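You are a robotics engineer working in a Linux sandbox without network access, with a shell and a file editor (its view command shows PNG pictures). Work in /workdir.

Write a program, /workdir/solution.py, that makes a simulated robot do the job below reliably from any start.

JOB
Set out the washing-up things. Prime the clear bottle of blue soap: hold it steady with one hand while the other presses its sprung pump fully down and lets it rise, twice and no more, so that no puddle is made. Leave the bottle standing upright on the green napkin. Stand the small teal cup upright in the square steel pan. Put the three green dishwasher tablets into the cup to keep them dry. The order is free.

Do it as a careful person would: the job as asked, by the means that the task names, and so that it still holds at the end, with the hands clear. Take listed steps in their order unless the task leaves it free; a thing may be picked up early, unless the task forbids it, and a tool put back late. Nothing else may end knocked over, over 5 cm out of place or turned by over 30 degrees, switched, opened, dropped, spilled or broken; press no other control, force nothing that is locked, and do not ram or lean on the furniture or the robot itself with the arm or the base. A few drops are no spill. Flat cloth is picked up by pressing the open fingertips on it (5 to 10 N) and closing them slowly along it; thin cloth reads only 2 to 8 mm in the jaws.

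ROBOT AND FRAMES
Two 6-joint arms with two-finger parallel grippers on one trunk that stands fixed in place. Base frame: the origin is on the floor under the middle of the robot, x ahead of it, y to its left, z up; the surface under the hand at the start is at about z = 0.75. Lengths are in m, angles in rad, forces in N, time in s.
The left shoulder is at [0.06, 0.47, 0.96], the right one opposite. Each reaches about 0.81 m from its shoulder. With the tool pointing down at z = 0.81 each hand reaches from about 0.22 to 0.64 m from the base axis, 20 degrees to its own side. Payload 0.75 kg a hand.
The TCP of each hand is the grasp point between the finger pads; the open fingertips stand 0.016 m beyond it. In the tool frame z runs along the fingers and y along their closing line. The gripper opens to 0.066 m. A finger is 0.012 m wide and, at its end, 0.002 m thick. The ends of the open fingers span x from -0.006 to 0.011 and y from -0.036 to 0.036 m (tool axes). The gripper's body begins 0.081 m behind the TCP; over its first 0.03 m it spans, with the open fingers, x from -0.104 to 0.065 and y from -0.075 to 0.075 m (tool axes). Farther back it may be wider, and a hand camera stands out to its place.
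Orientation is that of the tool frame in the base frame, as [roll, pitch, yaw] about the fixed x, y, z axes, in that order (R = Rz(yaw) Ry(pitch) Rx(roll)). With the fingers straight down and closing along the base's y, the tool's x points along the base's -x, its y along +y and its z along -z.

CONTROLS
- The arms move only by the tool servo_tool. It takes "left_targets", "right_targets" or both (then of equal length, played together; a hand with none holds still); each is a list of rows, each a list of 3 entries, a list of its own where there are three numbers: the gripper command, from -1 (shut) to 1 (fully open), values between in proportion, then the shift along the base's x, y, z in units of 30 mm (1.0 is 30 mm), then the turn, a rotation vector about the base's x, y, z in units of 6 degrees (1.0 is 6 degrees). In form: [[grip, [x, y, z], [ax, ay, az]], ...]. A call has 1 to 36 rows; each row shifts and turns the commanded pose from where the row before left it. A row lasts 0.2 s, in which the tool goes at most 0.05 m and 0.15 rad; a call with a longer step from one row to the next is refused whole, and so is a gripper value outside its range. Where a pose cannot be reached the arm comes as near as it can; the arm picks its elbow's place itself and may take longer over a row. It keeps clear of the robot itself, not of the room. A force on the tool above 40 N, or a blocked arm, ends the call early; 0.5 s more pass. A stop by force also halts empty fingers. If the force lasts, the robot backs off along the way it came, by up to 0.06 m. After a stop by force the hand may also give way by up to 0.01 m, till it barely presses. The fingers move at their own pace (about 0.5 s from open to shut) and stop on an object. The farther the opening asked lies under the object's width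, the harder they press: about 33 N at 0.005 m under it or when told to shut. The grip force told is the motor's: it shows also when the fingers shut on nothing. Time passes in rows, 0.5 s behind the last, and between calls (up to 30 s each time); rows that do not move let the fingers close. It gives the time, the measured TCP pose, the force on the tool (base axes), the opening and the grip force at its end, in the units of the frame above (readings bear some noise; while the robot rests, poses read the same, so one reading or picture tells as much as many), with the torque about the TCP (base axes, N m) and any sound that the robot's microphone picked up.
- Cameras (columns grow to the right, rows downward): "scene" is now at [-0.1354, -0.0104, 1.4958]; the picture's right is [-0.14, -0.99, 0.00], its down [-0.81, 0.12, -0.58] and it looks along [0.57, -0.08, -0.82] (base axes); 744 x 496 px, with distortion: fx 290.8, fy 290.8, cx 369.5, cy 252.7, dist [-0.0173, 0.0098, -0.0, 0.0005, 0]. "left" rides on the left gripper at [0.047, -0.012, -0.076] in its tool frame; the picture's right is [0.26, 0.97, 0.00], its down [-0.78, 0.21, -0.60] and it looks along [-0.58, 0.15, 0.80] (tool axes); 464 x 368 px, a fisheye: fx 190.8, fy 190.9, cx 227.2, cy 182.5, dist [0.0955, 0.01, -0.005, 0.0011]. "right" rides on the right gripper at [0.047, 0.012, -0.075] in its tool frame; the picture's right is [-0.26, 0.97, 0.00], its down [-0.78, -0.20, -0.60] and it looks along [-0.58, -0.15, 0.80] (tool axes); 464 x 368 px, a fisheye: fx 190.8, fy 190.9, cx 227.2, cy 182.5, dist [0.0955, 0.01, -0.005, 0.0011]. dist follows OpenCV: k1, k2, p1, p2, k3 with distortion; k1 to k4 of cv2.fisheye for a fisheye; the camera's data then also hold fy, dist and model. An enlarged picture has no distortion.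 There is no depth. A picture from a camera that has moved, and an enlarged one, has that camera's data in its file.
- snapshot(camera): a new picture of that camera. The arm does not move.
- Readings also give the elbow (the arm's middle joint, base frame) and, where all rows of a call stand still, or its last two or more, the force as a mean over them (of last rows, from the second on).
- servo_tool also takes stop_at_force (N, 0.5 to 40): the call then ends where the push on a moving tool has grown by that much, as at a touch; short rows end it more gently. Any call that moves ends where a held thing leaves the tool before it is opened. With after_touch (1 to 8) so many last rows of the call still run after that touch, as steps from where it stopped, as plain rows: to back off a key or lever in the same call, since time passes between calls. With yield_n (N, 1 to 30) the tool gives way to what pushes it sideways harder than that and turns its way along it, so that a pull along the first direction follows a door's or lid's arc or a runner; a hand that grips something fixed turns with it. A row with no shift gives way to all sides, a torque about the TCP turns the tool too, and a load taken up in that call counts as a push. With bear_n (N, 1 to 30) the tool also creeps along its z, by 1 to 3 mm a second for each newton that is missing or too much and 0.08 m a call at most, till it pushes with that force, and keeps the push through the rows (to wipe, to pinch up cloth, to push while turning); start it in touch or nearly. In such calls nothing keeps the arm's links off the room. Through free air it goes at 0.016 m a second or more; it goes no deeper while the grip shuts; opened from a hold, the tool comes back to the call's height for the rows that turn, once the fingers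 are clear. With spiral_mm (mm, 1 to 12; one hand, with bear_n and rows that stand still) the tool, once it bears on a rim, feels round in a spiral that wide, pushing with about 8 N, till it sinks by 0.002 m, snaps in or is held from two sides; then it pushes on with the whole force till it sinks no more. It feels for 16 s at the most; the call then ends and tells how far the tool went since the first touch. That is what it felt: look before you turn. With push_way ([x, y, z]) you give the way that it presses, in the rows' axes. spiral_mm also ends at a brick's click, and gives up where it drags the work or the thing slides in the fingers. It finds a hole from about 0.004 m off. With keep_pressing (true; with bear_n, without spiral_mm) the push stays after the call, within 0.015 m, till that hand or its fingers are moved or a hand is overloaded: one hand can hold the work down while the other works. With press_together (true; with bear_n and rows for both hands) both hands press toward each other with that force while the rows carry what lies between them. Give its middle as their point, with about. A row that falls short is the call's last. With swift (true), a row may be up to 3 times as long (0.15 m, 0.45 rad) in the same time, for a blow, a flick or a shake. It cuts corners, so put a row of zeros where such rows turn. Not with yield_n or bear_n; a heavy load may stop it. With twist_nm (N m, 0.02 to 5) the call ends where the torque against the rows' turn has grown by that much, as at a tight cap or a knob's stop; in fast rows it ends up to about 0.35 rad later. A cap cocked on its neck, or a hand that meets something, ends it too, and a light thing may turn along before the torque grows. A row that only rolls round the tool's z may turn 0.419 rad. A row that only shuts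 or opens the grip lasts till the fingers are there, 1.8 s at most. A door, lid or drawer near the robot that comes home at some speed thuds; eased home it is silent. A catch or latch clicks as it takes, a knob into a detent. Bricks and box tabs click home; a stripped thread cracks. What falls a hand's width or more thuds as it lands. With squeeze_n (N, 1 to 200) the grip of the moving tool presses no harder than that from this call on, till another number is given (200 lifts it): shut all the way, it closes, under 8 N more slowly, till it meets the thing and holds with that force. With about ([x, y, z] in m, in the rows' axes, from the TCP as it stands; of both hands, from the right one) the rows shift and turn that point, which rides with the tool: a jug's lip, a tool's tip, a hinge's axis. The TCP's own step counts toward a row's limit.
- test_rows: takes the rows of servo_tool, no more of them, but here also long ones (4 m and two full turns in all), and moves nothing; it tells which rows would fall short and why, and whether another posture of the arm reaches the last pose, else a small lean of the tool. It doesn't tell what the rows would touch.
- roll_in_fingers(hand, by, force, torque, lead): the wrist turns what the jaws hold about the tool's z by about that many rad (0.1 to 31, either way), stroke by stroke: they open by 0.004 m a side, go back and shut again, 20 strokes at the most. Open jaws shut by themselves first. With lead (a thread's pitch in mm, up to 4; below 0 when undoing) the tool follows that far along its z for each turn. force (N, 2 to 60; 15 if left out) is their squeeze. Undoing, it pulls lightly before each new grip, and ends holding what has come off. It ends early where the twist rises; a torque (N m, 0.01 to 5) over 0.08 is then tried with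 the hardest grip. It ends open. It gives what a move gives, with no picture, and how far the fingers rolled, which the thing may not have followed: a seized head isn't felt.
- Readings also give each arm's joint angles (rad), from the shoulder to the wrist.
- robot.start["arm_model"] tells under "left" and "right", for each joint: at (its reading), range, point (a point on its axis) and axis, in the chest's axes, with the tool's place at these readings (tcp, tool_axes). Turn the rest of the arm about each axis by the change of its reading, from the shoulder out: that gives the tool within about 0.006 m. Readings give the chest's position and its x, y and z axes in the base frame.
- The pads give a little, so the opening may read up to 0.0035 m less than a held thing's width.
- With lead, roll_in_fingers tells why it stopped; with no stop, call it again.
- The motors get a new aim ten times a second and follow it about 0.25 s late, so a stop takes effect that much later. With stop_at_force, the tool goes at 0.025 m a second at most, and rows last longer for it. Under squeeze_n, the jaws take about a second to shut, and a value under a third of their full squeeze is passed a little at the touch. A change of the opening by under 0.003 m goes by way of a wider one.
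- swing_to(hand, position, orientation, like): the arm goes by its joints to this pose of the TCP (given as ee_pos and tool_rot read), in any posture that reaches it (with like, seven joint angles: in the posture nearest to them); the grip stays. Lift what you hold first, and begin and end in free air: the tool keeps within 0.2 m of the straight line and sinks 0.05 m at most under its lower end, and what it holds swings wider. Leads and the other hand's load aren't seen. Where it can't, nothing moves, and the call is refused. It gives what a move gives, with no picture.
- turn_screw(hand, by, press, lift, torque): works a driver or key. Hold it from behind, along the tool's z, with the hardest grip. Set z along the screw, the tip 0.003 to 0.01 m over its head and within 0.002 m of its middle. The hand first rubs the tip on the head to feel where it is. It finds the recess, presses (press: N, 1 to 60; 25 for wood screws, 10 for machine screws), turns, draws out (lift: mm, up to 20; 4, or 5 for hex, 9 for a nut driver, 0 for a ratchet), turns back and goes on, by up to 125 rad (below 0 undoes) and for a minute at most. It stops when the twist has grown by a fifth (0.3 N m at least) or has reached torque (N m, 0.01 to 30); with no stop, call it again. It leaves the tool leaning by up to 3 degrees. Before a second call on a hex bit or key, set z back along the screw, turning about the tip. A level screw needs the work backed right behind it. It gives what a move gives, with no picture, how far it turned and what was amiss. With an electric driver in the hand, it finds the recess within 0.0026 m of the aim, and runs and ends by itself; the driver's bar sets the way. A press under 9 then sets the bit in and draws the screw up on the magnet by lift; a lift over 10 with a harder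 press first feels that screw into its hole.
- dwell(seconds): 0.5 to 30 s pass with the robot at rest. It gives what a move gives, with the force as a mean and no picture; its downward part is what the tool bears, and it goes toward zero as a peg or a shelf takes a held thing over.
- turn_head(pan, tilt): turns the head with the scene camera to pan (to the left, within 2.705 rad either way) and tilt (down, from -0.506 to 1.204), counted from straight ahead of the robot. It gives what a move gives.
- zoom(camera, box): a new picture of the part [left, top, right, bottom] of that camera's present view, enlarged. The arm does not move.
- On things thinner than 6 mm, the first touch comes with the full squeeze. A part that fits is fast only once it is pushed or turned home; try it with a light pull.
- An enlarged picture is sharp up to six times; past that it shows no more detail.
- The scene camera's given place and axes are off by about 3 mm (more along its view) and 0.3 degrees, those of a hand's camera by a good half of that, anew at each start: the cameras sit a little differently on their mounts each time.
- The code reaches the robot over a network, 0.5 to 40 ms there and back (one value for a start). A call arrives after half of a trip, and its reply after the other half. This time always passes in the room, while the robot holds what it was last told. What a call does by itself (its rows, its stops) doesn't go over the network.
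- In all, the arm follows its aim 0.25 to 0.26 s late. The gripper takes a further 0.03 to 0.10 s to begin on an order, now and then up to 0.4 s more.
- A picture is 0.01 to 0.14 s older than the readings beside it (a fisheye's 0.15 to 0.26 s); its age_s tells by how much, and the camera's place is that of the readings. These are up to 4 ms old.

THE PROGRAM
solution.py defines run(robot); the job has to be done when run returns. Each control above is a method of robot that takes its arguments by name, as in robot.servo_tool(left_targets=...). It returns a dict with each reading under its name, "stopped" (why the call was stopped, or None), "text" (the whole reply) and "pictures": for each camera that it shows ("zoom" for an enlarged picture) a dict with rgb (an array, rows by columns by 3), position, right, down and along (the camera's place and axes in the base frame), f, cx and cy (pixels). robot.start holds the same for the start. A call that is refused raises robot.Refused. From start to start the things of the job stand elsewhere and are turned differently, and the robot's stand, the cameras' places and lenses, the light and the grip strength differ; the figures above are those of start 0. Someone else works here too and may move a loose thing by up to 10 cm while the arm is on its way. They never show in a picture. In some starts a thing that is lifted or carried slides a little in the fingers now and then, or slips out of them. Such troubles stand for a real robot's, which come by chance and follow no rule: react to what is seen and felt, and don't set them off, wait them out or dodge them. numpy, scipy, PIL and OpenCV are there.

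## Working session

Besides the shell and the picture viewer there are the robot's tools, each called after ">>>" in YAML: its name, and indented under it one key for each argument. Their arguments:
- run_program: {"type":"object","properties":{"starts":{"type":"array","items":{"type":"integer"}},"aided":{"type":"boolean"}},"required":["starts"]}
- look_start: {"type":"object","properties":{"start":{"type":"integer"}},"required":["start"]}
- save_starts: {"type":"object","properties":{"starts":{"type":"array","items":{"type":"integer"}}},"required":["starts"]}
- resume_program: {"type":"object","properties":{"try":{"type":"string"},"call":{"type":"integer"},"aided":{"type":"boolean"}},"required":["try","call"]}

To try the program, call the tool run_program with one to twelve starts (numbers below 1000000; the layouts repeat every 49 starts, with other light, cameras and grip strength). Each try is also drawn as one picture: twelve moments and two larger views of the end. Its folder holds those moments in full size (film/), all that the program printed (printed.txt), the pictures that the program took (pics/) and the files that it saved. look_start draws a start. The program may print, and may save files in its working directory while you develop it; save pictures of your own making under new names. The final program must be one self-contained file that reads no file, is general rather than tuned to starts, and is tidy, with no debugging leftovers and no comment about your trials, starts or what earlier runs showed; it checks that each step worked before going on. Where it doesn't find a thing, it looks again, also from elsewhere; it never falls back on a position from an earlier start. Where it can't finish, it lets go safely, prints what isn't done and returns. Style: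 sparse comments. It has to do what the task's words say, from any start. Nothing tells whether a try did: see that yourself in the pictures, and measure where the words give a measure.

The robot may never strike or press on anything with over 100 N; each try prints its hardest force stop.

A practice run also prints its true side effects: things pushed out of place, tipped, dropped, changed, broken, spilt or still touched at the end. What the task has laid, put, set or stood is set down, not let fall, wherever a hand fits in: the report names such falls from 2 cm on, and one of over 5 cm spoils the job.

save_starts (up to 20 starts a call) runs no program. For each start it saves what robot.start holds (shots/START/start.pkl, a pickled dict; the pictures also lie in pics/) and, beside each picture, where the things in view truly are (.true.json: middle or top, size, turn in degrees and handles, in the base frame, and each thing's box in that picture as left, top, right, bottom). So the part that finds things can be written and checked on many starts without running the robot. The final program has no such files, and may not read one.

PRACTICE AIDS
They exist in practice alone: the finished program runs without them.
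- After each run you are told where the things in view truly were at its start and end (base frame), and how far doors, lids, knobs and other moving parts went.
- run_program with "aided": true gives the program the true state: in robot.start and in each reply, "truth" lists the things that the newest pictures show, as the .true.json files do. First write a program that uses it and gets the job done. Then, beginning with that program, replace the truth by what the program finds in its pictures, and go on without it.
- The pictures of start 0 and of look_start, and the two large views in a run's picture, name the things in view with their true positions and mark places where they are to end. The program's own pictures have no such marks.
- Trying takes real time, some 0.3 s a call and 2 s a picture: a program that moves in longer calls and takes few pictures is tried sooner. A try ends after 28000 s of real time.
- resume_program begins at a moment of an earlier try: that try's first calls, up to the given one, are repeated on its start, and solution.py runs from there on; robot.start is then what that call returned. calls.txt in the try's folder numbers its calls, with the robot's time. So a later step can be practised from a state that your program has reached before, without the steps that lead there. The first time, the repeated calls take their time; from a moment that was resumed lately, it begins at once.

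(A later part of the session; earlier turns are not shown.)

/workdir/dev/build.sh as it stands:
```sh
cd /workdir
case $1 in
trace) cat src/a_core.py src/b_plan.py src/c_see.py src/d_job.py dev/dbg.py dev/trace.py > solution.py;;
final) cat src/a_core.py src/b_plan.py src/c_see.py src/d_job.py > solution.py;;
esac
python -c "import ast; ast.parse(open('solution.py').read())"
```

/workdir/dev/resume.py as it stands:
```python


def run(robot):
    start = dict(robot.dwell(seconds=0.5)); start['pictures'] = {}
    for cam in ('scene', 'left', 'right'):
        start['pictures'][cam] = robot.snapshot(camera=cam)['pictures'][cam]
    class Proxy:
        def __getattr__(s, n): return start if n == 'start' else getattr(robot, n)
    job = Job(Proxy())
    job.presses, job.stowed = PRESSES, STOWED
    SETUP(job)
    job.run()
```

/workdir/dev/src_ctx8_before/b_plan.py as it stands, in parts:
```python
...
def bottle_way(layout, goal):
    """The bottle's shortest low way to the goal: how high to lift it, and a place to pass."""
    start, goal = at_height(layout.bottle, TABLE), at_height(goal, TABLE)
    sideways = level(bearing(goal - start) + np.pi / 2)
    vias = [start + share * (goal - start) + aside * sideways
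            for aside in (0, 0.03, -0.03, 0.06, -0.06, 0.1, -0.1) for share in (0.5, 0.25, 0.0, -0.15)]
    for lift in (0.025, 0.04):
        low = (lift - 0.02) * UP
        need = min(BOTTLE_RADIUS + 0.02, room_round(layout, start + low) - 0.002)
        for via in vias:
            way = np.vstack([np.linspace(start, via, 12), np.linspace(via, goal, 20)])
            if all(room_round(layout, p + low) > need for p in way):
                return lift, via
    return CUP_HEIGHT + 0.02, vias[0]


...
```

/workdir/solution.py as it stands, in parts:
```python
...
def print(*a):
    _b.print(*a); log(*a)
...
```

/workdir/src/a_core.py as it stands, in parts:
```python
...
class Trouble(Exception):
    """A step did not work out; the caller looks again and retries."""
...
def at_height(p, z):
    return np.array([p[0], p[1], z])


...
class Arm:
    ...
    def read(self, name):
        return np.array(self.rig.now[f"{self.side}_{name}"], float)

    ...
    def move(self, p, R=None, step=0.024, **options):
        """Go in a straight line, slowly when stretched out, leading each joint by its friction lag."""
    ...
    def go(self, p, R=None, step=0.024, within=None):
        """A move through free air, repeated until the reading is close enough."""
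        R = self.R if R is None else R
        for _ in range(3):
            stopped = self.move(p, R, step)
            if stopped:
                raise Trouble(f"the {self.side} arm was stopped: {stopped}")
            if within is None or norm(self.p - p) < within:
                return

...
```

```bash
cd /workdir; grep -n -A14 "SLIDE -2.8 c19" runs/076_start2069/trace.txt | cut -c1-170; sed -n 18,34p runs/076_start2069/calls.txt | cut -c1-160; ls -d runs/056*; grep -E "SLIDE" runs/056*/trace.txt | head -4 | cut -c1-170; echo; grep -hE "SLIDE" runs/05[6-9]*/trace.txt runs/06*/trace.txt runs/07*/trace.txt | awk '$2>2' | cut -c1-150 | sort | uniq | head -30
```

```text
19:  SLIDE -2.8 c19 z 948.7 w 37.1 | 
20- l go c22 off [-1.4 -2.9  6.1] w 38.4 | bot 497 -14 749 t2; pump 6.7
21-  HOVER off [-1.4 -2.9  6.1] stretch 0.518 dt 5.6
22-  d007 see bot jump [  2.6  -3.5 -20.3] lean/yaw [-3.4 -3.1 -0. ] RETRY4 q 0.80
23-  SLIDE 19.7 c23 z 956.0 w 38.4 | pump 6.8
24-  d008 see bot jump [  2.7  -3.7 -19.9] lean/yaw [-3.3 -3.  -0. ] RETRY4 q 0.78
25-  SLIDE 19.3 c24 z 956.0 w 38.4 | pump 7.0
26- l jaws[0.06] c29 p [504.5  -4.3 940.8] w 60.5 g 0.1 F [-2.7  2.6  3.5] | bot 498 -16 750 t0
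27- l go c31 off [-0.8 -0.5 -2.9] w 60.5 | 
28- l jaws[0.0] c32 p [500.5  -5.1 972.6] w 0.0 g 20.6 F [ 9.3 -8.8 -4.7] | 
29- l go c33 off [-0.1 -0.9  1.3] w 0.0 | 
30- l go c34 off [ 0.6 -1.2  0.5] w 0.0 | 
31-SURVEY s009 {'bot': '499 -13 312', 'cup': '403 304 -0', 'pan': '552 193 -0', 'nap': '522 -207 8'} ['312 182 72 h16', '328 18 100 h16', '420 64 108 h16'] [([401.0, -235
32-   truth bot 498 -16 750 t0; pump 0.0; nap 520 -210 1.00; cup 400 300 750 t0; tab 311 179 750 t0; tab 326 15 750 t0; tab 418 61 750 t0; key 400 -230 748 t4
33-CARRY t=45 call 36 the bottle left lift 0.025 to [420.8 -28.3] turn -34
18 22.3 s servo_tool
19 22.4 s zoom
20 23.4 s servo_tool
21 23.4 s zoom
22 25.0 s servo_tool
23 26.1 s servo_tool
24 27.1 s servo_tool
25 27.1 s zoom
26 31.1 s servo_tool
27 31.8 s servo_tool
28 32.7 s servo_tool
29 32.8 s zoom
30 33.1 s zoom
31 34.4 s servo_tool
32 35.1 s servo_tool
33 35.8 s servo_tool
34 36.6 s servo_tool
runs/056_start2069
  SLIDE -2.8 c19 z 948.1 w 37.1 | 
  SLIDE 20.8 c22 z 956.9 w 38.4 | pump 3.5
  SLIDE 18.7 c23 z 956.9 w 38.4 | bot 498 -13 750 t4; pump 3.4
  SLIDE 18.1 c25 z 956.0 w 38.4 | bot 498 -12 750 t4; pump 4.3

  SLIDE 12.0 c24 z 947.1 w 36.6 | 
  SLIDE 12.4 c23 z 947.1 w 36.6 | 
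  SLIDE 18.1 c25 z 956.0 w 38.4 | bot 498 -12 750 t4; pump 4.3
  SLIDE 18.5 c27 z 956.2 w 38.4 | bot 498 -13 750 t3; pump 4.0
  SLIDE 18.5 c29 z 956.3 w 38.4 | pump 4.1
  SLIDE 18.7 c23 z 956.9 w 38.4 | bot 498 -13 750 t4; pump 3.4
  SLIDE 18.7 c31 z 956.4 w 38.4 | pump 3.9
  SLIDE 19.3 c24 z 956.0 w 38.4 | pump 7.0
  SLIDE 19.7 c23 z 956.0 w 38.4 | pump 6.8
  SLIDE 20.8 c22 z 956.9 w 38.4 | pump 3.5
  SLIDE nan c104 z 950.0 w 37.6 | 
  SLIDE nan c2 z 972.8 w 40.3 | 
  SLIDE nan c20 z 948.5 w 37.8 | 
  SLIDE nan c22 z 932.6 w 36.7 | 
  SLIDE nan c23 z 947.8 w 37.8 | 
  SLIDE nan c30 z 947.0 w 36.8 | bot 529 -209 779 t1
  SLIDE nan c31 z 942.2 w 35.8 | 
  SLIDE nan c32 z 942.2 w 35.8 | bot 566 -210 766 t3
  SLIDE nan c33 z 955.2 w 38.4 | pump 5.0
  SLIDE nan c50 z 949.7 w 39.7 | 
  SLIDE nan c52 z 949.7 w 39.5 | bot 532 -168 763 t14
  SLIDE nan c54 z 953.1 w 39.5 | 
  SLIDE nan c55 z 953.1 w 39.5 | bot 599 -256 767 t15
  SLIDE nan c9 z 974.3 w 39.5 | grep: runs/06*/trace.txt: No such file or directory
```

```bash
cd /workdir; cp -r src dev/src_ctx9_before; sed -i 's/for lift in (0.025, 0.04):/for lift in (0.035, 0.04):/' src/b_plan.py; sh dev/build.sh trace; cat dev/resume.py >> solution.py; cat >> solution.py <<'EOF'
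PRESSES, STOWED = 0, 0
def SETUP(job):
    for k in (job.tablet_step, job.cup_step): job.tries_left[k] = 0
    job.tries_left[job.bottle_step] = 1
EOF
```

```text
(no output)
```

>>> resume_program:
  try: "051_start2069"
  call: 2
  aided: true

```text
start 2069: the program ran to its end; ended at 46 s after 29 calls; force stops 0; side effects: none; picture: runs/077_start2069/film.png
truly, at the start (base frame, m): hand soap bottle middle [0.585, 0.024, 0.828], turned 84.0 degrees; hand soap pump middle [0.589, 0.024, 0.928], slid to -0.0 (shut 0.0, open 0.013); green napkin middle [0.52, -0.21, 0.75], its own corners [[0.647, -0.041, 0.75], [0.35, -0.083, 0.75], [0.392, -0.379, 0.75], [0.689, -0.338, 0.75]], 100% lying open; brush cup middle [0.4, 0.3, 0.788], turned 180.0 degrees; cakepan top [0.55, 0.19, 0.754], turned -180.0 degrees; dishwasher tablet middle [0.311, 0.179, 0.758], turned -110.0 degrees; dishwasher tablet middle [0.326, 0.015, 0.758], turned 101.0 degrees; dishwasher tablet middle [0.418, 0.061, 0.758], turned -72.0 degrees; cake pan middle [0.55, 0.19, 0.772], turned -180.0 degrees
truly, at the end (base frame, m): hand soap bottle middle [0.611, 0.012, 0.828], turned 80.0 degrees; hand soap pump middle [0.615, 0.012, 0.928], slid to -0.0 (shut 0.0, open 0.013); green napkin middle [0.52, -0.21, 0.75], its own corners [[0.647, -0.041, 0.75], [0.35, -0.083, 0.75], [0.392, -0.379, 0.75], [0.689, -0.338, 0.75]], 100% lying open; brush cup middle [0.4, 0.3, 0.788], turned 180.0 degrees; cakepan top [0.55, 0.19, 0.754], turned -180.0 degrees; dishwasher tablet middle [0.311, 0.179, 0.758], turned -110.0 degrees; dishwasher tablet middle [0.326, 0.015, 0.758], turned 101.0 degrees; dishwasher tablet middle [0.418, 0.061, 0.758], turned -72.0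 degrees; bunch of keys middle [0.4, -0.23, 0.754], turned -150.0 degrees
truly, parts that move: hand soap pump slides from 0 (shut) to 13 (open) mm: -0 at the start, -0 to 0.1 on the way, -0 at the end
STOP call 18 stopped in row 4 (left hand): the held thing left the tool; the comman
Looking again: the left arm was stopped: stopped in row 4 (left hand): the held thing left the tool; the commanded pose is now the measured one.
Not done: the pump was pressed 0 of 2 times; the bottle does not stand on the napkin; 0 of 3 tablets are in the cup; the cup does not stand in the pan.
```

```bash
cd /workdir; grep -E "CARRY|PRIME|SLIDE| go |press|jaws|STOP|Looking|HIGHF|pump depth" runs/077_start2069/trace.txt | cut -c1-190
```

```text
CARRY t=4 call 3 the bottle left lift 0.035 to [420.8 -28.3] turn -76
 l jaws[0.06] c4 p [ 281.5  399.4 1094.8] w 59.8 g 0.0 F [ 4.7 -3.3  0.6] | 
 l go c6 off [ 0.7 -0.4 -0.2] w 59.8 | pan 550 190 750 t0
 l go c8 off [-0.9  0.1 -0.7] w 59.8 | 
 l go c10 off [-0.4  2.6 -2.6] w 59.8 | 
 l go c12 off [1.3 1.1 1. ] w 59.8 | 
 l go c14 off [-2.7 -2.4 -0.5] w 59.8 | 
 l jaws[0.0] c16 p [582.9  21.  927.7] w 37.4 g 30.0 F [ 1.  -1.9  5.1] | bot 584 20 750 t0; pump 0.1
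STOP call 18 stopped in row 4 (left hand): the held thing left the tool; the comman
Looking again: the left arm was stopped: stopped in row 4 (left hand): the held thing left the tool; the commanded pose is now the measured one.
 l jaws[0.06] c19 p [587.4  22.2 976.2] w 59.8 g 0.1 F [ 0.5 -1.6 -0.5] | bot 611 12 750 t0
 l go c22 off [ 2.3 -2.1 -2.3] w 59.8 | 
Not done: the pump was pressed 0 of 2 times; the bottle does not stand on the napkin; 0 of 3 tablets are in the cup; the cup does not stand in the pan.
```

```bash
cd /workdir; sed -i 's/for lift in (0.035, 0.04):/for lift in (0.025, 0.04):/' src/b_plan.py; grep -n "within=" src/*.py; python - <<'EOF'
s=open('src/a_core.py').read()
old='''        """A move through free air, repeated until the reading is close enough."""
        R = self.R if R is None else R
        for _ in range(3):
            stopped = self.move(p, R, step)
            if stopped:
                raise Trouble(f"the {self.side} arm was stopped: {stopped}")
'''
new='''        """A move through free air, corrected until the reading is close enough, but never downward."""
        R = self.R if R is None else R
        for _ in range(3):
            stopped = self.move(p, R, step)
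            if stopped:
                raise Trouble(f"the {self.side} arm was stopped: {stopped}")
            p = at_height(p, max(p[2], self.p[2]))
'''
assert old in s
open('src/a_core.py','w').write(s.replace(old,new))
EOF
sh dev/build.sh trace; cat dev/resume.py >> solution.py; cat >> solution.py <<'EOF'
PRESSES, STOWED = 0, 0
def SETUP(job):
    for k in (job.tablet_step, job.cup_step): job.tries_left[k] = 0
    job.tries_left[job.bottle_step] = 1
EOF
```

```text
src/a_core.py:185:    def go(self, p, R=None, step=0.024, within=None):
src/d_job.py:149:        arm.go(*grip.stage(place, lift * UP), step=0.015, within=0.005)
src/d_job.py:184:            arm.go(*grip.stage(place, grip.way[1]), step=0.015, within=0.008)
```

>>> resume_program:
  try: "051_start2069"
  call: 2
  aided: true

```text
start 2069: the program ran to its end; ended at 41 s after 30 calls; force stops 0; side effects: none; picture: runs/078_start2069/film.png
truly, at the start (base frame, m): hand soap bottle middle [0.585, 0.024, 0.828], turned 84.0 degrees; hand soap pump middle [0.589, 0.024, 0.928], slid to -0.0 (shut 0.0, open 0.013); green napkin middle [0.52, -0.21, 0.75], its own corners [[0.647, -0.041, 0.75], [0.35, -0.083, 0.75], [0.392, -0.379, 0.75], [0.689, -0.338, 0.75]], 100% lying open; brush cup middle [0.4, 0.3, 0.788], turned 180.0 degrees; cakepan top [0.55, 0.19, 0.754], turned -180.0 degrees; dishwasher tablet middle [0.311, 0.179, 0.758], turned -110.0 degrees; dishwasher tablet middle [0.326, 0.015, 0.758], turned 101.0 degrees; dishwasher tablet middle [0.418, 0.061, 0.758], turned -72.0 degrees; cake pan middle [0.55, 0.19, 0.772], turned -180.0 degrees
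truly, at the end (base frame, m): hand soap bottle middle [0.59, 0.007, 0.828], turned 76.0 degrees; hand soap pump middle [0.594, 0.006, 0.928], slid to -0.0 (shut 0.0, open 0.013); green napkin middle [0.52, -0.21, 0.75], its own corners [[0.647, -0.041, 0.75], [0.35, -0.083, 0.75], [0.392, -0.379, 0.75], [0.689, -0.338, 0.75]], 100% lying open; brush cup middle [0.4, 0.3, 0.788], turned 180.0 degrees; cakepan top [0.55, 0.19, 0.754], turned -180.0 degrees; dishwasher tablet middle [0.311, 0.179, 0.758], turned -110.0 degrees; dishwasher tablet middle [0.326, 0.015, 0.758], turned 101.0 degrees; dishwasher tablet middle [0.418, 0.061, 0.758], turned -72.0 degrees; bunch of keys middle [0.4, -0.23, 0.754], turned -150.0 degrees
truly, parts that move: hand soap pump slides from 0 (shut) to 13 (open) mm: -0 at the start, -0 to 0.7 on the way, -0 at the end
STOP call 20 stopped in row 9 (left hand): the held thing left the tool; the comman
Looking again: the left arm was stopped: stopped in row 9 (left hand): the held thing left the tool; the commanded pose is now the measured one.
Not done: the pump was pressed 0 of 2 times; the bottle does not stand on the napkin; 0 of 3 tablets are in the cup; the cup does not stand in the pan.
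```

```bash
cd /workdir; grep -E "CARRY|PRIME|SLIDE| go |press|jaws|STOP|Looking|HIGHF|pump depth" runs/078_start2069/trace.txt | cut -c1-190
```

```text
CARRY t=4 call 3 the bottle left lift 0.025 to [420.8 -28.3] turn -76
 l jaws[0.06] c4 p [ 281.5  399.4 1094.8] w 59.8 g 0.0 F [ 4.7 -3.3  0.7] | 
 l go c6 off [ 0.3 -0.7  0.1] w 59.8 | pan 550 190 750 t0
 l go c8 off [-0.3  1.6 -0.8] w 59.8 | 
 l go c10 off [-2.   1.3 -2.9] w 59.8 | 
 l go c12 off [ 0.  -1.8  0.7] w 59.8 | 
 l go c14 off [ 0.2  1.  -0.4] w 59.8 | 
 l jaws[0.0] c16 p [585.6  25.4 928.4] w 37.4 g 30.0 F [-9.2  7.8  2.7] | bot 585 25 750 t0; pump 0.7
 l go c18 off [ 0.1 -0.1 -2.4] w 37.4 | bot 585 22 773 t0
  SLIDE -2.1 c19 z 953.0 w 37.4 | 
STOP call 20 stopped in row 9 (left hand): the held thing left the tool; the comman
Looking again: the left arm was stopped: stopped in row 9 (left hand): the held thing left the tool; the commanded pose is now the measured one.
 l jaws[0.06] c21 p [551.   13.9 977.2] w 59.8 g 0.2 F [-5.2  5.   1.7] | bot 590 7 750 t0
 l go c24 off [ 1.1 -3.7 -6.1] w 59.8 | 
Not done: the pump was pressed 0 of 2 times; the bottle does not stand on the napkin; 0 of 3 tablets are in the cup; the cup does not stand in the pan.
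```

```bash
cd /workdir; sh dev/build.sh final; awk 'length>120 {print FILENAME": "FNR}' src/*.py; python - <<'EOF'
import ast, collections
t=ast.parse(open('solution.py').read())
defs=set(); uses=collections.Counter()
for n in ast.walk(t):
    if isinstance(n,(ast.FunctionDef,ast.ClassDef)): defs.add(n.name)
    elif isinstance(n,ast.alias): defs.add((n.asname or n.name))
    elif isinstance(n,ast.Name):
        if isinstance(n.ctx,ast.Store): defs.add(n.id)
        else: uses[n.id]+=1
    elif isinstance(n,ast.Attribute):
        if isinstance(n.ctx,ast.Store): defs.add(n.attr)
        else: uses[n.attr]+=1
print('unused:',sorted(d for d in defs if not uses[d]))
for f in ast.walk(t):
    if isinstance(f,ast.FunctionDef):
        loads={n.id for n in ast.walk(f) if isinstance(n,ast.Name) and isinstance(n.ctx,ast.Load)}
        st={n.id for n in ast.walk(f) if isinstance(n,ast.Name) and isinstance(n.ctx,ast.Store)}|{a.arg for a in f.args.args}
        u=st-loads-{'_','self'}
        if u: print(f.name,u)
EOF
grep -nE "open\(|pickle|truth|import os" solution.py; sh dev/build.sh trace; cat dev/summ.py | head -40; cat dev/brief.sh
```

```text
unused: ['_', '__init__']
import json,pickle,numpy as np
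names={}
for s in range(52):
    th={}
    tabs=[]
    for c in ['scene','left','right']:
        for t in json.load(open(f'shots/{s}/pics/000_{c}.true.json'))['things']:
            if t['name']=='dishwasher tablet':
                if t['centre'] not in [x['centre'] for x in tabs]: tabs.append(t)
            else: th.setdefault(t['name'],t)
    st=pickle.load(open(f'shots/{s}/start.pkl','rb'))
    f=lambda n:(th[n]['centre'],th[n].get('yaw'),th[n].get('size')) if n in th else None
    print(s,'B',f('hand soap bottle'),'P',th.get('hand soap pump',{}).get('centre'),'N',f('green napkin')[0],'C',f('brush cup'),'pan',f('cake pan'))
    print('    T',[(t['centre'][:2],t['yaw']) for t in tabs],[ (n,t['centre']) for n,t in th.items() if n not in('hand soap bottle','hand soap pump','green napkin','brush cup','cake pan','cakepan')])
# brief.sh RUNPREFIX : one line per set-down / anomaly
for d in /workdir/runs/$1*; do echo "== $(basename $d)"; grep -E "^(CARRY|LAY|Looking|Not done|STOP)|SOUND|press\[2.0|jaws\[0.06\].*bot|rise\[0.008\].*(bot|nap|cup)" $d/trace.txt | sed -E 's/ w [0-9.]+ g [0-9.]+//; s/ +/ /g' | cut -c1-150; done
```

>>> run_program:
  starts: [3122,3123,3124,3125,3126,3127,3128,3129,3130,3131,3132,3133]
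  aided: false

```text
start 3122: the program ran to its end; ended at 260 s after 261 calls; force stops 0; side effects: none; picture: runs/079_start3122/film.png
truly, at the start (base frame, m): hand soap bottle middle [0.367, -0.011, 0.828], turned 163.0 degrees; hand soap pump middle [0.368, -0.007, 0.928], slid to -0.0 (shut 0.0, open 0.013); green napkin middle [0.57, -0.26, 0.75], its own corners [[0.697, -0.091, 0.75], [0.4, -0.133, 0.75], [0.442, -0.429, 0.75], [0.739, -0.388, 0.75]], 100% lying open; brush cup middle [0.45, 0.25, 0.788], turned 180.0 degrees; cakepan top [0.6, 0.14, 0.754], turned -180.0 degrees; dishwasher tablet middle [0.425, 0.135, 0.758], turned 60.0 degrees; dishwasher tablet middle [0.275, 0.058, 0.758], turned 5.0 degrees; dishwasher tablet middle [0.448, 0.063, 0.758], turned 102.0 degrees; bunch of keys middle [0.45, -0.28, 0.754], turned -150.0 degrees
truly, at the end (base frame, m): hand soap bottle middle [0.566, -0.266, 0.829], turned 89.0 degrees; hand soap pump middle [0.57, -0.266, 0.929], slid to -0.0 (shut 0.0, open 0.013); green napkin middle [0.57, -0.261, 0.75], its own corners [[0.7, -0.093, 0.75], [0.404, -0.133, 0.75], [0.442, -0.429, 0.75], [0.738, -0.39, 0.75]], 100% lying open; brush cup middle [0.564, 0.162, 0.792], turned -126.0 degrees; cakepan top [0.6, 0.14, 0.754], turned 180.0 degrees; dishwasher tablet middle [0.566, 0.161, 0.782], turned -162.0 degrees; dishwasher tablet middle [0.563, 0.161, 0.766], turned 14.0 degrees; dishwasher tablet middle [0.566, 0.161, 0.798], turned 57.0 degrees; bunch of keys middle [0.45, -0.28, 0.754], turned -150.0 degrees
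truly, parts that move: hand soap pump slides from 0 (shut) to 13 (open) mm: -0 at the start, -0 to 13 on the way, -0 at the end
Done.

start 3123: the program ran to its end; ended at 298 s after 292 calls; force stops 0; side effects: none; picture: runs/079_start3123/film.png
truly, at the start (base frame, m): hand soap bottle middle [0.378, 0.039, 0.828], turned -168.0 degrees; hand soap pump middle [0.377, 0.043, 0.928], slid to -0.0 (shut 0.0, open 0.013); green napkin middle [0.52, -0.21, 0.75], its own corners [[0.647, -0.041, 0.75], [0.35, -0.083, 0.75], [0.392, -0.379, 0.75], [0.689, -0.338, 0.75]], 100% lying open; brush cup middle [0.4, 0.3, 0.788], turned 180.0 degrees; cakepan top [0.55, 0.19, 0.754], turned -180.0 degrees; dishwasher tablet middle [0.311, 0.127, 0.758], turned -151.0 degrees; dishwasher tablet middle [0.366, 0.165, 0.758], turned 178.0 degrees; dishwasher tablet middle [0.417, 0.176, 0.758], turned -101.0 degrees
truly, at the end (base frame, m): hand soap bottle middle [0.513, -0.212, 0.829], turned 88.0 degrees; hand soap pump middle [0.517, -0.213, 0.929], slid to -0.0 (shut 0.0, open 0.013); green napkin middle [0.52, -0.21, 0.75], its own corners [[0.647, -0.041, 0.75], [0.352, -0.083, 0.75], [0.392, -0.379, 0.75], [0.689, -0.338, 0.75]], 100% lying open; brush cup middle [0.537, 0.205, 0.792], turned 177.0 degrees; cakepan top [0.55, 0.19, 0.754], turned 180.0 degrees; dishwasher tablet middle [0.537, 0.208, 0.782], turned 164.0 degrees; dishwasher tablet middle [0.537, 0.206, 0.766], turned 155.0 degrees; dishwasher tablet middle [0.537, 0.208, 0.798], turned -23.0 degrees; bunch of keys middle [0.4, -0.23, 0.754], turned -150.0 degrees
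truly, parts that move: hand soap pump slides from 0 (shut) to 13 (open) mm: -0 at the start, -0 to 13 on the way, -0 at the end
Done.

start 3124: the program ran to its end; ended at 355 s after 330 calls; force stops 0; side effects: none; picture: runs/079_start3124/film.png
truly, at the start (base frame, m): hand soap bottle middle [0.586, -0.04, 0.828], turned -105.0 degrees; hand soap pump middle [0.582, -0.039, 0.928], slid to -0.0 (shut 0.0, open 0.013); green napkin middle [0.62, -0.26, 0.75], its own corners [[0.747, -0.091, 0.75], [0.45, -0.133, 0.75], [0.492, -0.43, 0.75], [0.789, -0.388, 0.75]], 100% lying open; brush cup middle [0.5, 0.25, 0.788], turned 180.0 degrees; cakepan top [0.65, 0.14, 0.754], turned 180.0 degrees; dishwasher tablet middle [0.464, 0.058, 0.758], turned -135.0 degrees; dishwasher tablet middle [0.325, 0.028, 0.758], turned -3.0 degrees; dishwasher tablet middle [0.424, -0.003, 0.758], turned -160.0 degrees
truly, at the end (base frame, m): hand soap bottle middle [0.621, -0.256, 0.829], turned -30.0 degrees; hand soap pump middle [0.619, -0.26, 0.929], slid to -0.0 (shut 0.0, open 0.013); green napkin middle [0.619, -0.26, 0.75], its own corners [[0.747, -0.091, 0.75], [0.45, -0.133, 0.75], [0.492, -0.43, 0.75], [0.789, -0.388, 0.75]], 100% lying open; brush cup middle [0.616, 0.156, 0.792], turned -160.0 degrees; cakepan top [0.65, 0.14, 0.754], turned 180.0 degrees; dishwasher tablet middle [0.613, 0.156, 0.782], turned 175.0 degrees; dishwasher tablet middle [0.614, 0.156, 0.766], turned -5.0 degrees; dishwasher tablet middle [0.615, 0.153, 0.798], turned -22.0 degrees; bunch of keys middle [0.5, -0.28, 0.754], turned -150.0 degrees
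truly, parts that move: hand soap pump slides from 0 (shut) to 13 (open) mm: -0 at the start, -0 to 13 on the way, -0 at the end
Done.

start 3125: the program ran to its end; ended at 260 s after 253 calls; force stops 0; side effects: none; picture: runs/079_start3125/film.png
truly, at the start (base frame, m): hand soap bottle middle [0.551, 0.023, 0.828], turned 35.0 degrees; hand soap pump middle [0.553, 0.019, 0.928], slid to -0.0 (shut 0.0, open 0.013); green napkin middle [0.57, -0.21, 0.75], its own corners [[0.697, -0.041, 0.75], [0.4, -0.083, 0.75], [0.442, -0.38, 0.75], [0.739, -0.338, 0.75]], 100% lying open; brush cup middle [0.45, 0.3, 0.788], turned 180.0 degrees; cakepan top [0.6, 0.19, 0.754], turned 180.0 degrees; dishwasher tablet middle [0.357, 0.098, 0.758], turned 164.0 degrees; dishwasher tablet middle [0.265, 0.073, 0.758], turned -167.0 degrees; dishwasher tablet middle [0.397, 0.032, 0.758], turned -40.0 degrees; bunch of keys middle [0.45, -0.23, 0.754], turned -150.0 degrees
truly, at the end (base frame, m): hand soap bottle middle [0.567, -0.214, 0.829], turned -9.0 degrees; hand soap pump middle [0.567, -0.217, 0.929], slid to -0.0 (shut 0.0, open 0.013); green napkin middle [0.57, -0.21, 0.75], its own corners [[0.697, -0.041, 0.75], [0.4, -0.083, 0.75], [0.442, -0.379, 0.75], [0.739, -0.338, 0.75]], 100% lying open; brush cup middle [0.554, 0.208, 0.792], turned 173.0 degrees; cakepan top [0.6, 0.19, 0.754], turned 180.0 degrees; dishwasher tablet middle [0.553, 0.208, 0.766], turned 157.0 degrees; dishwasher tablet middle [0.554, 0.211, 0.782], turned 158.0 degrees; dishwasher tablet middle [0.551, 0.209, 0.798], turned -33.0 degrees; bunch of keys middle [0.45, -0.23, 0.754], turned -150.0 degrees
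truly, parts that move: hand soap pump slides from 0 (shut) to 13 (open) mm: -0 at the start, -0 to 13 on the way, -0 at the end
Done.

start 3126: the program ran to its end; ended at 262 s after 253 calls; force stops 0; side effects: none; picture: runs/079_start3126/film.png
truly, at the start (base frame, m): hand soap bottle middle [0.473, -0.025, 0.828], turned -12.0 degrees; hand soap pump middle [0.472, -0.029, 0.928], slid to -0.0 (shut 0.0, open 0.013); green napkin middle [0.52, -0.26, 0.75], its own corners [[0.647, -0.091, 0.75], [0.35, -0.133, 0.75], [0.392, -0.43, 0.75], [0.689, -0.388, 0.75]], 100% lying open; brush cup middle [0.4, 0.25, 0.788], turned 180.0 degrees; cakepan top [0.55, 0.14, 0.754], turned 180.0 degrees; dishwasher tablet middle [0.406, 0.097, 0.758], turned -46.0 degrees; dishwasher tablet middle [0.324, 0.105, 0.758], turned -164.0 degrees; dishwasher tablet middle [0.367, -0.019, 0.758], turned -141.0 degrees; bunch of keys middle [0.4, -0.28, 0.754], turned -150.0 degrees; cake pan middle [0.55, 0.14, 0.772], turned 180.0 degrees
truly, at the end (base frame, m): hand soap bottle middle [0.52, -0.267, 0.829], turned 10.0 degrees; hand soap pump middle [0.521, -0.271, 0.929], slid to -0.0 (shut 0.0, open 0.013); green napkin middle [0.519, -0.26, 0.75], its own corners [[0.647, -0.091, 0.75], [0.35, -0.133, 0.75], [0.392, -0.429, 0.75], [0.689, -0.388, 0.75]], 100% lying open; brush cup middle [0.525, 0.159, 0.792], turned 176.0 degrees; cakepan top [0.55, 0.14, 0.754], turned 180.0 degrees; dishwasher tablet middle [0.526, 0.16, 0.782], turned -3.0 degrees; dishwasher tablet middle [0.526, 0.162, 0.766], turned 140.0 degrees; dishwasher tablet middle [0.527, 0.16, 0.798], turned 139.0 degrees; bunch of keys middle [0.4, -0.28, 0.754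], turned -150.0 degrees
truly, parts that move: hand soap pump slides from 0 (shut) to 13 (open) mm: -0 at the start, -0 to 13 on the way, -0 at the end
Done.

start 3127: the program ran to its end; ended at 255 s after 267 calls; force stops 0; side effects: none; picture: runs/079_start3127/film.png
truly, at the start (base frame, m): hand soap bottle middle [0.453, -0.034, 0.828], turned 117.0 degrees; hand soap pump middle [0.457, -0.032, 0.928], slid to -0.0 (shut 0.0, open 0.013); green napkin middle [0.57, -0.26, 0.75], its own corners [[0.697, -0.091, 0.75], [0.4, -0.133, 0.75], [0.442, -0.429, 0.75], [0.739, -0.388, 0.75]], 100% lying open; brush cup middle [0.45, 0.25, 0.788], turned 180.0 degrees; cakepan top [0.6, 0.14, 0.754], turned -180.0 degrees; dishwasher tablet middle [0.418, 0.144, 0.758], turned 151.0 degrees; dishwasher tablet middle [0.285, 0.156, 0.758], turned -119.0 degrees; dishwasher tablet middle [0.346, 0.109, 0.758], turned 15.0 degrees; bunch of keys middle [0.45, -0.28, 0.754], turned -150.0 degrees
truly, at the end (base frame, m): hand soap bottle middle [0.576, -0.261, 0.829], turned 88.0 degrees; hand soap pump middle [0.58, -0.261, 0.929], slid to -0.0 (shut 0.0, open 0.013); green napkin middle [0.57, -0.26, 0.75], its own corners [[0.697, -0.091, 0.75], [0.4, -0.133, 0.75], [0.442, -0.429, 0.75], [0.739, -0.388, 0.75]], 100% lying open; brush cup middle [0.563, 0.167, 0.792], turned -152.0 degrees; cakepan top [0.6, 0.14, 0.754], turned -180.0 degrees; dishwasher tablet middle [0.56, 0.166, 0.782], turned -177.0 degrees; dishwasher tablet middle [0.561, 0.17, 0.798], turned 0.0 degrees; dishwasher tablet middle [0.561, 0.168, 0.766], turned 4.0 degrees; bunch of keys middle [0.45, -0.28, 0.754], turned -150.0 degrees
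truly, parts that move: hand soap pump slides from 0 (shut) to 13 (open) mm: -0 at the start, -0 to 13 on the way, -0 at the end
Done.

start 3128: the program ran to its end; ended at 264 s after 278 calls; force stops 0; side effects: none; picture: runs/079_start3128/film.png
truly, at the start (base frame, m): hand soap bottle middle [0.484, -0.029, 0.828], turned 30.0 degrees; hand soap pump middle [0.486, -0.032, 0.928], slid to -0.0 (shut 0.0, open 0.013); green napkin middle [0.52, -0.26, 0.75], its own corners [[0.647, -0.091, 0.75], [0.35, -0.133, 0.75], [0.392, -0.429, 0.75], [0.689, -0.388, 0.75]], 100% lying open; brush cup middle [0.4, 0.25, 0.788], turned 180.0 degrees; cakepan top [0.55, 0.14, 0.754], turned -180.0 degrees; dishwasher tablet middle [0.33, 0.112, 0.758], turned 125.0 degrees; dishwasher tablet middle [0.371, -0.064, 0.758], turned -51.0 degrees; dishwasher tablet middle [0.296, 0.042, 0.758], turned -30.0 degrees; bunch of keys middle [0.4, -0.28, 0.754], turned -150.0 degrees; cake pan middle [0.55, 0.14, 0.772], turned -180.0 degrees
truly, at the end (base frame, m): hand soap bottle middle [0.526, -0.256, 0.829], turned 11.0 degrees; hand soap pump middle [0.526, -0.26, 0.929], slid to -0.0 (shut 0.0, open 0.013); green napkin middle [0.52, -0.26, 0.75], its own corners [[0.647, -0.091, 0.75], [0.35, -0.133, 0.75], [0.392, -0.429, 0.75], [0.689, -0.388, 0.75]], 100% lying open; brush cup middle [0.505, 0.171, 0.792], turned -178.0 degrees; cakepan top [0.55, 0.14, 0.754], turned -180.0 degrees; dishwasher tablet middle [0.507, 0.169, 0.766], turned 144.0 degrees; dishwasher tablet middle [0.5, 0.169, 0.798], turned -37.0 degrees; dishwasher tablet middle [0.502, 0.168, 0.782], turned -36.0 degrees; bunch of keys middle [0.4, -0.28, 0.754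], turned -150.0 degrees
truly, parts that move: hand soap pump slides from 0 (shut) to 13 (open) mm: -0 at the start, -0 to 13 on the way, -0 at the end
STOP call 241 stopped in row 1 (left hand): the held thing left the tool; the comman
Looking again: the left arm was stopped: stopped in row 1 (left hand): the held thing left the tool; the commanded pose is now the measured one.
Done.

start 3129: the program ran to its end; ended at 255 s after 262 calls; force stops 0; side effects: none; picture: runs/079_start3129/film.png
truly, at the start (base frame, m): hand soap bottle middle [0.437, 0.005, 0.828], turned -100.0 degrees; hand soap pump middle [0.433, 0.006, 0.928], slid to -0.0 (shut 0.0, open 0.013); green napkin middle [0.57, -0.26, 0.75], its own corners [[0.697, -0.091, 0.75], [0.4, -0.133, 0.75], [0.442, -0.43, 0.75], [0.739, -0.388, 0.75]], 100% lying open; brush cup middle [0.45, 0.25, 0.788], turned 180.0 degrees; cakepan top [0.6, 0.14, 0.754], turned 180.0 degrees; dishwasher tablet middle [0.424, 0.146, 0.758], turned 2.0 degrees; dishwasher tablet middle [0.418, 0.094, 0.758], turned 110.0 degrees; dishwasher tablet middle [0.343, 0.045, 0.758], turned 47.0 degrees; bunch of keys middle [0.45, -0.28, 0.754], turned -150.0 degrees
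truly, at the end (base frame, m): hand soap bottle middle [0.575, -0.26, 0.829], turned -30.0 degrees; hand soap pump middle [0.573, -0.263, 0.929], slid to -0.0 (shut 0.0, open 0.013); green napkin middle [0.569, -0.26, 0.75], its own corners [[0.697, -0.091, 0.75], [0.4, -0.133, 0.75], [0.442, -0.429, 0.75], [0.739, -0.388, 0.75]], 100% lying open; brush cup middle [0.573, 0.157, 0.792], turned -140.0 degrees; cakepan top [0.6, 0.14, 0.754], turned 180.0 degrees; dishwasher tablet middle [0.571, 0.162, 0.798], turned 11.0 degrees; dishwasher tablet middle [0.57, 0.16, 0.782], turned -171.0 degrees; dishwasher tablet middle [0.572, 0.159, 0.766], turned -167.0 degrees; bunch of keys middle [0.45, -0.28, 0.754], turned -150.0 degrees
truly, parts that move: hand soap pump slides from 0 (shut) to 13 (open) mm: -0 at the start, -0 to 13 on the way, -0 at the end
Done.

start 3130: the program ran to its end; ended at 318 s after 317 calls; force stops 0; side effects: none; picture: runs/079_start3130/film.png
truly, at the start (base frame, m): hand soap bottle middle [0.55, -0.05, 0.828], turned 180.0 degrees; hand soap pump middle [0.55, -0.046, 0.928], slid to -0.0 (shut 0.0, open 0.013); green napkin middle [0.62, -0.26, 0.75], its own corners [[0.747, -0.091, 0.75], [0.45, -0.133, 0.75], [0.492, -0.43, 0.75], [0.789, -0.388, 0.75]], 100% lying open; brush cup middle [0.5, 0.25, 0.788], turned 180.0 degrees; cakepan top [0.65, 0.14, 0.754], turned 180.0 degrees; dishwasher tablet middle [0.492, 0.027, 0.758], turned 26.0 degrees; dishwasher tablet middle [0.372, -0.032, 0.758], turned -96.0 degrees; dishwasher tablet middle [0.398, 0.034, 0.758], turned 6.0 degrees
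truly, at the end (base frame, m): hand soap bottle middle [0.609, -0.255, 0.829], turned 109.0 degrees; hand soap pump middle [0.613, -0.254, 0.929], slid to -0.0 (shut 0.0, open 0.013); green napkin middle [0.62, -0.26, 0.75], its own corners [[0.747, -0.091, 0.75], [0.45, -0.133, 0.75], [0.492, -0.43, 0.75], [0.789, -0.388, 0.75]], 100% lying open; brush cup middle [0.605, 0.16, 0.792], turned -156.0 degrees; cakepan top [0.65, 0.14, 0.754], turned 180.0 degrees; dishwasher tablet middle [0.604, 0.16, 0.798], turned -2.0 degrees; dishwasher tablet middle [0.605, 0.162, 0.782], turned -23.0 degrees; dishwasher tablet middle [0.605, 0.157, 0.766], turned 171.0 degrees; bunch of keys middle [0.5, -0.28, 0.754], turned -150.0 degrees
truly, parts that move: hand soap pump slides from 0 (shut) to 13 (open) mm: -0 at the start, -0 to 13 on the way, -0 at the end
Done.

start 3131: the program ran to its end; ended at 264 s after 257 calls; force stops 0; side effects: none; picture: runs/079_start3131/film.png
truly, at the start (base frame, m): hand soap bottle middle [0.556, -0.024, 0.828], turned -179.0 degrees; hand soap pump middle [0.556, -0.02, 0.928], slid to -0.0 (shut 0.0, open 0.013); green napkin middle [0.57, -0.26, 0.75], its own corners [[0.697, -0.091, 0.75], [0.4, -0.133, 0.75], [0.442, -0.43, 0.75], [0.739, -0.388, 0.75]], 100% lying open; brush cup middle [0.45, 0.25, 0.788], turned 180.0 degrees; cakepan top [0.6, 0.14, 0.754], turned 180.0 degrees; dishwasher tablet middle [0.359, 0.052, 0.758], turned 71.0 degrees; dishwasher tablet middle [0.416, 0.033, 0.758], turned -144.0 degrees; dishwasher tablet middle [0.439, -0.053, 0.758], turned 167.0 degrees; bunch of keys middle [0.45, -0.28, 0.754], turned -150.0 degrees
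truly, at the end (base frame, m): hand soap bottle middle [0.577, -0.26, 0.829], turned 90.0 degrees; hand soap pump middle [0.581, -0.26, 0.929], slid to -0.0 (shut 0.0, open 0.013); green napkin middle [0.57, -0.261, 0.75], its own corners [[0.697, -0.091, 0.75], [0.449, -0.174, 0.762], [0.442, -0.429, 0.75], [0.739, -0.388, 0.75]], 100% lying open; brush cup middle [0.557, 0.165, 0.792], turned -146.0 degrees; cakepan top [0.6, 0.14, 0.754], turned 180.0 degrees; dishwasher tablet middle [0.556, 0.166, 0.766], turned -168.0 degrees; dishwasher tablet middle [0.555, 0.167, 0.782], turned 9.0 degrees; dishwasher tablet middle [0.554, 0.164, 0.798], turned -173.0 degrees; bunch of keys middle [0.45, -0.28, 0.754], turned -150.0 degrees
truly, parts that move: hand soap pump slides from 0 (shut) to 13 (open) mm: -0 at the start, -0 to 13 on the way, -0 at the end
Done.

start 3132: the program ran to its end; ended at 255 s after 252 calls; force stops 0; side effects: none; picture: runs/079_start3132/film.png
truly, at the start (base frame, m): hand soap bottle middle [0.45, -0.05, 0.828], turned 180.0 degrees; hand soap pump middle [0.45, -0.046, 0.928], slid to -0.0 (shut 0.0, open 0.013); green napkin middle [0.52, -0.26, 0.75], its own corners [[0.647, -0.091, 0.75], [0.35, -0.133, 0.75], [0.392, -0.43, 0.75], [0.689, -0.388, 0.75]], 100% lying open; brush cup middle [0.4, 0.25, 0.788], turned 180.0 degrees; cakepan top [0.55, 0.14, 0.754], turned 180.0 degrees; dishwasher tablet middle [0.362, 0.126, 0.758], turned -161.0 degrees; dishwasher tablet middle [0.263, 0.096, 0.758], turned -166.0 degrees; dishwasher tablet middle [0.392, 0.023, 0.758], turned 119.0 degrees; bunch of keys middle [0.4, -0.28, 0.754], turned -150.0 degrees
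truly, at the end (base frame, m): hand soap bottle middle [0.519, -0.267, 0.829], turned 91.0 degrees; hand soap pump middle [0.523, -0.267, 0.929], slid to -0.0 (shut 0.0, open 0.013); green napkin middle [0.519, -0.26, 0.75], its own corners [[0.647, -0.091, 0.75], [0.35, -0.133, 0.75], [0.392, -0.429, 0.75], [0.689, -0.388, 0.75]], 100% lying open; brush cup middle [0.502, 0.163, 0.792], turned 180.0 degrees; cakepan top [0.55, 0.14, 0.754], turned 180.0 degrees; dishwasher tablet middle [0.504, 0.162, 0.766], turned 138.0 degrees; dishwasher tablet middle [0.501, 0.167, 0.782], turned 143.0 degrees; dishwasher tablet middle [0.501, 0.161, 0.798], turned 133.0 degrees; bunch of keys middle [0.4, -0.28, 0.754], turned -150.0 degrees
truly, parts that move: hand soap pump slides from 0 (shut) to 13 (open) mm: -0 at the start, -0 to 13 on the way, -0 at the end
Done.

start 3133: the program ran to its end; ended at 291 s after 263 calls; force stops 0; side effects: none; picture: runs/079_start3133/film.png
truly, at the start (base frame, m): hand soap bottle middle [0.356, -0.038, 0.828], turned -17.0 degrees; hand soap pump middle [0.355, -0.042, 0.928], slid to -0.0 (shut 0.0, open 0.013); green napkin middle [0.57, -0.26, 0.75], its own corners [[0.697, -0.091, 0.75], [0.4, -0.133, 0.75], [0.442, -0.429, 0.75], [0.739, -0.388, 0.75]], 100% lying open; brush cup middle [0.45, 0.25, 0.788], turned 180.0 degrees; cakepan top [0.6, 0.14, 0.754], turned -180.0 degrees; dishwasher tablet middle [0.312, 0.189, 0.758], turned 139.0 degrees; dishwasher tablet middle [0.461, 0.033, 0.758], turned -40.0 degrees; dishwasher tablet middle [0.482, -0.058, 0.758], turned 99.0 degrees; bunch of keys middle [0.45, -0.28, 0.754], turned -150.0 degrees
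truly, at the end (base frame, m): hand soap bottle middle [0.574, -0.259, 0.829], turned -10.0 degrees; hand soap pump middle [0.573, -0.263, 0.929], slid to -0.0 (shut 0.0, open 0.013); green napkin middle [0.57, -0.26, 0.75], its own corners [[0.697, -0.091, 0.75], [0.4, -0.133, 0.75], [0.442, -0.429, 0.75], [0.739, -0.388, 0.75]], 100% lying open; brush cup middle [0.557, 0.163, 0.792], turned -174.0 degrees; cakepan top [0.6, 0.14, 0.754], turned 180.0 degrees; dishwasher tablet middle [0.558, 0.165, 0.766], turned 155.0 degrees; dishwasher tablet middle [0.554, 0.163, 0.782], turned -50.0 degrees; dishwasher tablet middle [0.555, 0.166, 0.798], turned -19.0 degrees; bunch of keys middle [0.45, -0.28, 0.754], turned -150.0 degrees
truly, parts that move: hand soap pump slides from 0 (shut) to 13 (open) mm: -0 at the start, -0 to 13 on the way, -0 at the end
Done.
```

```bash
cd /workdir; for s in $(seq 3122 3133); do echo -n "$s: "; grep -E "pump depth" runs/079_start$s/trace.txt | awk '{printf "%s ", $3}'; echo -n " | presses "; grep -cE "press\[(17|22|27)" runs/079_start$s/trace.txt | tr '\n' ' '; echo -n "| gaps "; grep SURVEY runs/079_start$s/trace.txt | awk '{printf "%s ", $NF}' | cut -c1-40 | tr '\n' ' '; echo -n "| slides "; grep SLIDE runs/079_start$s/trace.txt | awk '{printf "%s ", $2}'; echo; done; echo; grep -E "^(CARRY|PRIME|FETCH|SURVEY|STOP)" runs/079_start3131/trace.txt | cut -c1-230; echo;  grep -A22 -E "^CARRY.*cup" runs/079_start3128/trace.txt | grep -vE " see | go " | cut -c1-190
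```

```text
3122: -1.5 11.5 -1.4 11.7 -1.4  | presses 2 | gaps 86.7 -5.9 -4.0 -181.6 -181.6 -181.5 -181 | slides -4.3 -3.0 -3.0 -3.0 -3.5 -2.6 -3.5 -3.4 
3123: -1.5 11.8 -1.4 12.3 -1.3  | presses 2 | gaps 77.7 -27.3 -3.3 -3.0 -180.5 -180.4 -180. | slides -3.4 -3.1 -2.3 -1.8 -3.5 -3.2 -3.5 -3.1 -5.3 -4.8 -6.1 -6.0 
3124: -1.4 12.2 -1.4 12.1 -1.4  | presses 2 | gaps 33.6 33.6 33.6 33.6 37.2 21.0 1.3 0.8 -1 | slides 0.9 0.6 0.6 0.4 -4.1 -4.9 -4.6 -4.9 -4.1 -4.1 -4.0 -3.9 -4.9 -4.1 -3.9 -3.8 
3125: -1.6 11.8 -1.7 11.8 -1.7  | presses 2 | gaps 43.4 0.7 0.4 -184.1 -184.1 -184.1 -184.1 | slides -3.2 -3.2 -3.3 -3.9 -4.9 nan -4.8 -4.8 
3126: -1.6 12.9 -1.8 12.7 -1.8  | presses 2 | gaps 50.4 4.1 4.0 -182.1 -182.1 -182.1 -182.1 | slides -2.9 nan nan -2.5 -5.2 -5.1 -4.2 -4.3 
3127: -1.1 11.9 -1.0 11.9 -1.0  | presses 2 | gaps 51.3 6.0 5.9 -184.3 -184.3 -184.3 -184.3 | slides -3.4 -2.6 -2.2 -2.1 -1.8 -1.9 -1.9 -1.9 
3128: -1.6 12.1 -2.0 11.7 -2.0  | presses 2 | gaps 44.1 -0.8 -1.3 -184.2 -184.2 -184.2 -184 | slides -4.0 -3.9 -3.7 -3.9 -3.4 -4.0 -3.7 -3.8 
3129: -0.5 12.5 -1.7 11.7 -1.7  | presses 2 | gaps 93.7 1.6 1.4 -183.1 -183.1 -183.1 -183.1 | slides -4.2 -4.3 -5.3 -5.4 -5.9 -4.8 -4.4 -4.1 
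3130: -1.2 11.9 -1.3 12.0 -1.3  | presses 2 | gaps 31.0 -21.0 4.1 4.1 -178.6 -178.5 -178.5  | slides -3.5 -3.0 -2.5 -2.7 -3.8 -3.9 -3.7 -3.9 -3.3 -2.8 -3.2 -2.9 
3131: -1.3 11.8 -1.2 11.7 -1.2  | presses 2 | gaps 46.8 -0.0 -0.4 -183.5 -183.5 -183.5 -183 | slides -2.9 -2.2 -2.0 -2.1 -4.9 -5.0 -4.8 -4.3 
3132: -1.5 11.8 -1.4 11.8 -1.4  | presses 2 | gaps 27.4 3.0 3.0 -183.1 -183.0 -183.1 -183.1 | slides -4.5 -4.2 -4.0 -3.8 -4.9 -5.1 -5.9 -6.0 
3133: -1.7 11.7 -1.7 11.7 -1.7  | presses 2 | gaps 58.7 61.2 3.4 8.4 [] 3.1 7.8 [] -186.3 - | slides -2.8 -3.0 -3.4 -3.3 -4.8 -3.6 -3.7 -3.6 

SURVEY s001 {'bot': '561 -30 93', 'cup': '459 244 0', 'pan': '607 132 -0', 'nap': '577 -266 8'} ['444 -60 168 h16', '366 46 72 h16', '422 28 32 h16'] [([458.3, -293.4], 41)] gap 46.8
CARRY t=3 call 5 the bottle right lift 0.025 to [ 370.4 -168.2] turn -85
SURVEY s010 {'bot': '374 -181 7', 'cup': '459 244 0', 'pan': '607 133 -0', 'nap': '577 -266 8'} ['366 46 72 h16', '444 -60 168 h16', '422 28 32 h16'] [([454.4, -293.8], 40)] gap -0.0
PRIME t=47 call 38 
SURVEY s019 {'bot': '375 -181 7', 'cup': '459 244 0', 'pan': '607 132 -0', 'nap': '577 -266 8'} ['444 -60 168 h16', '366 46 72 h16', '422 28 32 h16'] [([439.0, -142.0], 25), ([454.5, -293.9], 40)] gap -0.4
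CARRY t=103 call 94 the bottle right lift 0.04 to [ 576.7 -266.3] turn -7
SURVEY s028 {'bot': '582 -265 0', 'cup': '459 244 0', 'pan': '607 132 -0', 'nap': '577 -266 8'} ['444 -60 168 h16', '422 28 32 h16', '366 46 72 h16'] [([438.0, -160.0], 36), ([458.3, -293.4], 41)] gap -183.5
FETCH t=136 call 124 
SURVEY s038 {'bot': '582 -265 0', 'cup': '459 243 0', 'pan': '607 132 -0', 'nap': '577 -266 8'} ['444 -60 168 h16', '422 28 32 h16'] [([438.0, -160.0], 36), ([458.1, -292.5], 40)] gap -183.5
FETCH t=163 call 156 
SURVEY s048 {'bot': '582 -265 0', 'cup': '459 243 0', 'pan': '607 132 -0', 'nap': '577 -266 8'} ['444 -60 168 h16'] [([438.0, -160.0], 36), ([458.3, -293.4], 41)] gap -183.5
FETCH t=201 call 192 
SURVEY s058 {'bot': '582 -265 0', 'cup': '456 242 0', 'pan': '607 132 -0', 'nap': '577 -266 8'} [] [([438.0, -160.0], 36), ([458.3, -293.4], 41)] gap -183.5
CARRY t=232 call 227 the cup left lift 0.063 to [569.1 156.1] turn 20
SURVEY s065 {'bot': '582 -265 0', 'cup': '568 160 0', 'pan': '608 132 -0', 'nap': '577 -266 8'} [] [([438.0, -160.0], 36), ([458.3, -293.4], 41)] gap -183.5

CARRY t=213 call 228 the cup left lift 0.063 to [513.6 167. ] turn 0
 l jaws[0.02] c229 p [ 282.8  398.6 1094.7] w 19.8 g 0.0 F [ 8.8 -1.   3. ] | 
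  FINAL cup err [ 1.7  0.4 -1.7] q 0.94 pitch 88 stretch 0.383
 l jaws[0.0] c239 p [369.5 250.3 825.4] w 4.2 g 32.6 F [ 5.9 -5.4 10.4] | 
STOP call 241 stopped in row 1 (left hand): the held thing left the tool; the comman
Looking again: the left arm was stopped: stopped in row 1 (left hand): the held thing left the tool; the commanded pose is now the measured one.
 l jaws[0.02] c242 p [373.5 253.4 893.1] w 20.1 g 0.0 F [-2.1  2.3  0.6] | 
 l rise[0.01] c244 p [372.7 254.4 909. ] w 20.1 g 0.2 F [-0.5  0.5 -9.1] | 
SURVEY s061 {'bot': '527 -251 280', 'cup': '358 262 0', 'pan': '551 142 0', 'nap': '523 -256 8'} [] [([403.0, -285.0], 41)] gap -184.3
   truth 
CARRY t=232 call 247 the cup left lift 0.063 to [513.7 167. ] turn -0
 l jaws[0.02] c248 p [ 282.7  398.7 1094.7] w 20.1 g 0.1 F [ 8.4 -3.4  4.1] | 
  FINAL cup err [-1.3 -0.3 -0.1] q 1.00 pitch 88 stretch 0.338
 l jaws[0.0] c259 p [338.6 283.3 828.5] w 2.3 g 33.3 F [-1.3  0.9  6.8] | 
  HOVER off [ 0.8 -0.9  0.4] stretch 0.354 dt 1.5
  d065 INHAND cup [-1.5  1.   0.8] lean [0.7 0.7] q 0.74 
  HOVER off [-0.2  1.1 -4. ] stretch 0.441 dt 1.8
  d066 INHAND cup [-1.2  1.1  0.3] lean [0.6 0.6] q 0.73 
  HOVER off [ 0.3 -2.6  1. ] stretch 0.530 dt 2.7
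  d067 INHAND cup [-1.4  1.2  0.2] lean [0.5 0.7] q 0.71 
 l press[2.0, 2.6] c269 p [489.8 191.6 835.8] w 2.3 g 32.9 F [ 0.1 -0.6  6.4] | 
 l jaws[0.02] c270 p [489.5 191.3 835.5] w 20.1 g 0.1 F [-1.3 -1.1  4.6] | 
 l rise[0.008] c273 p [483.9 195.3 848.5] w 20.1 g 0.0 F [-0.2 -0.3 -9.5] | 
```

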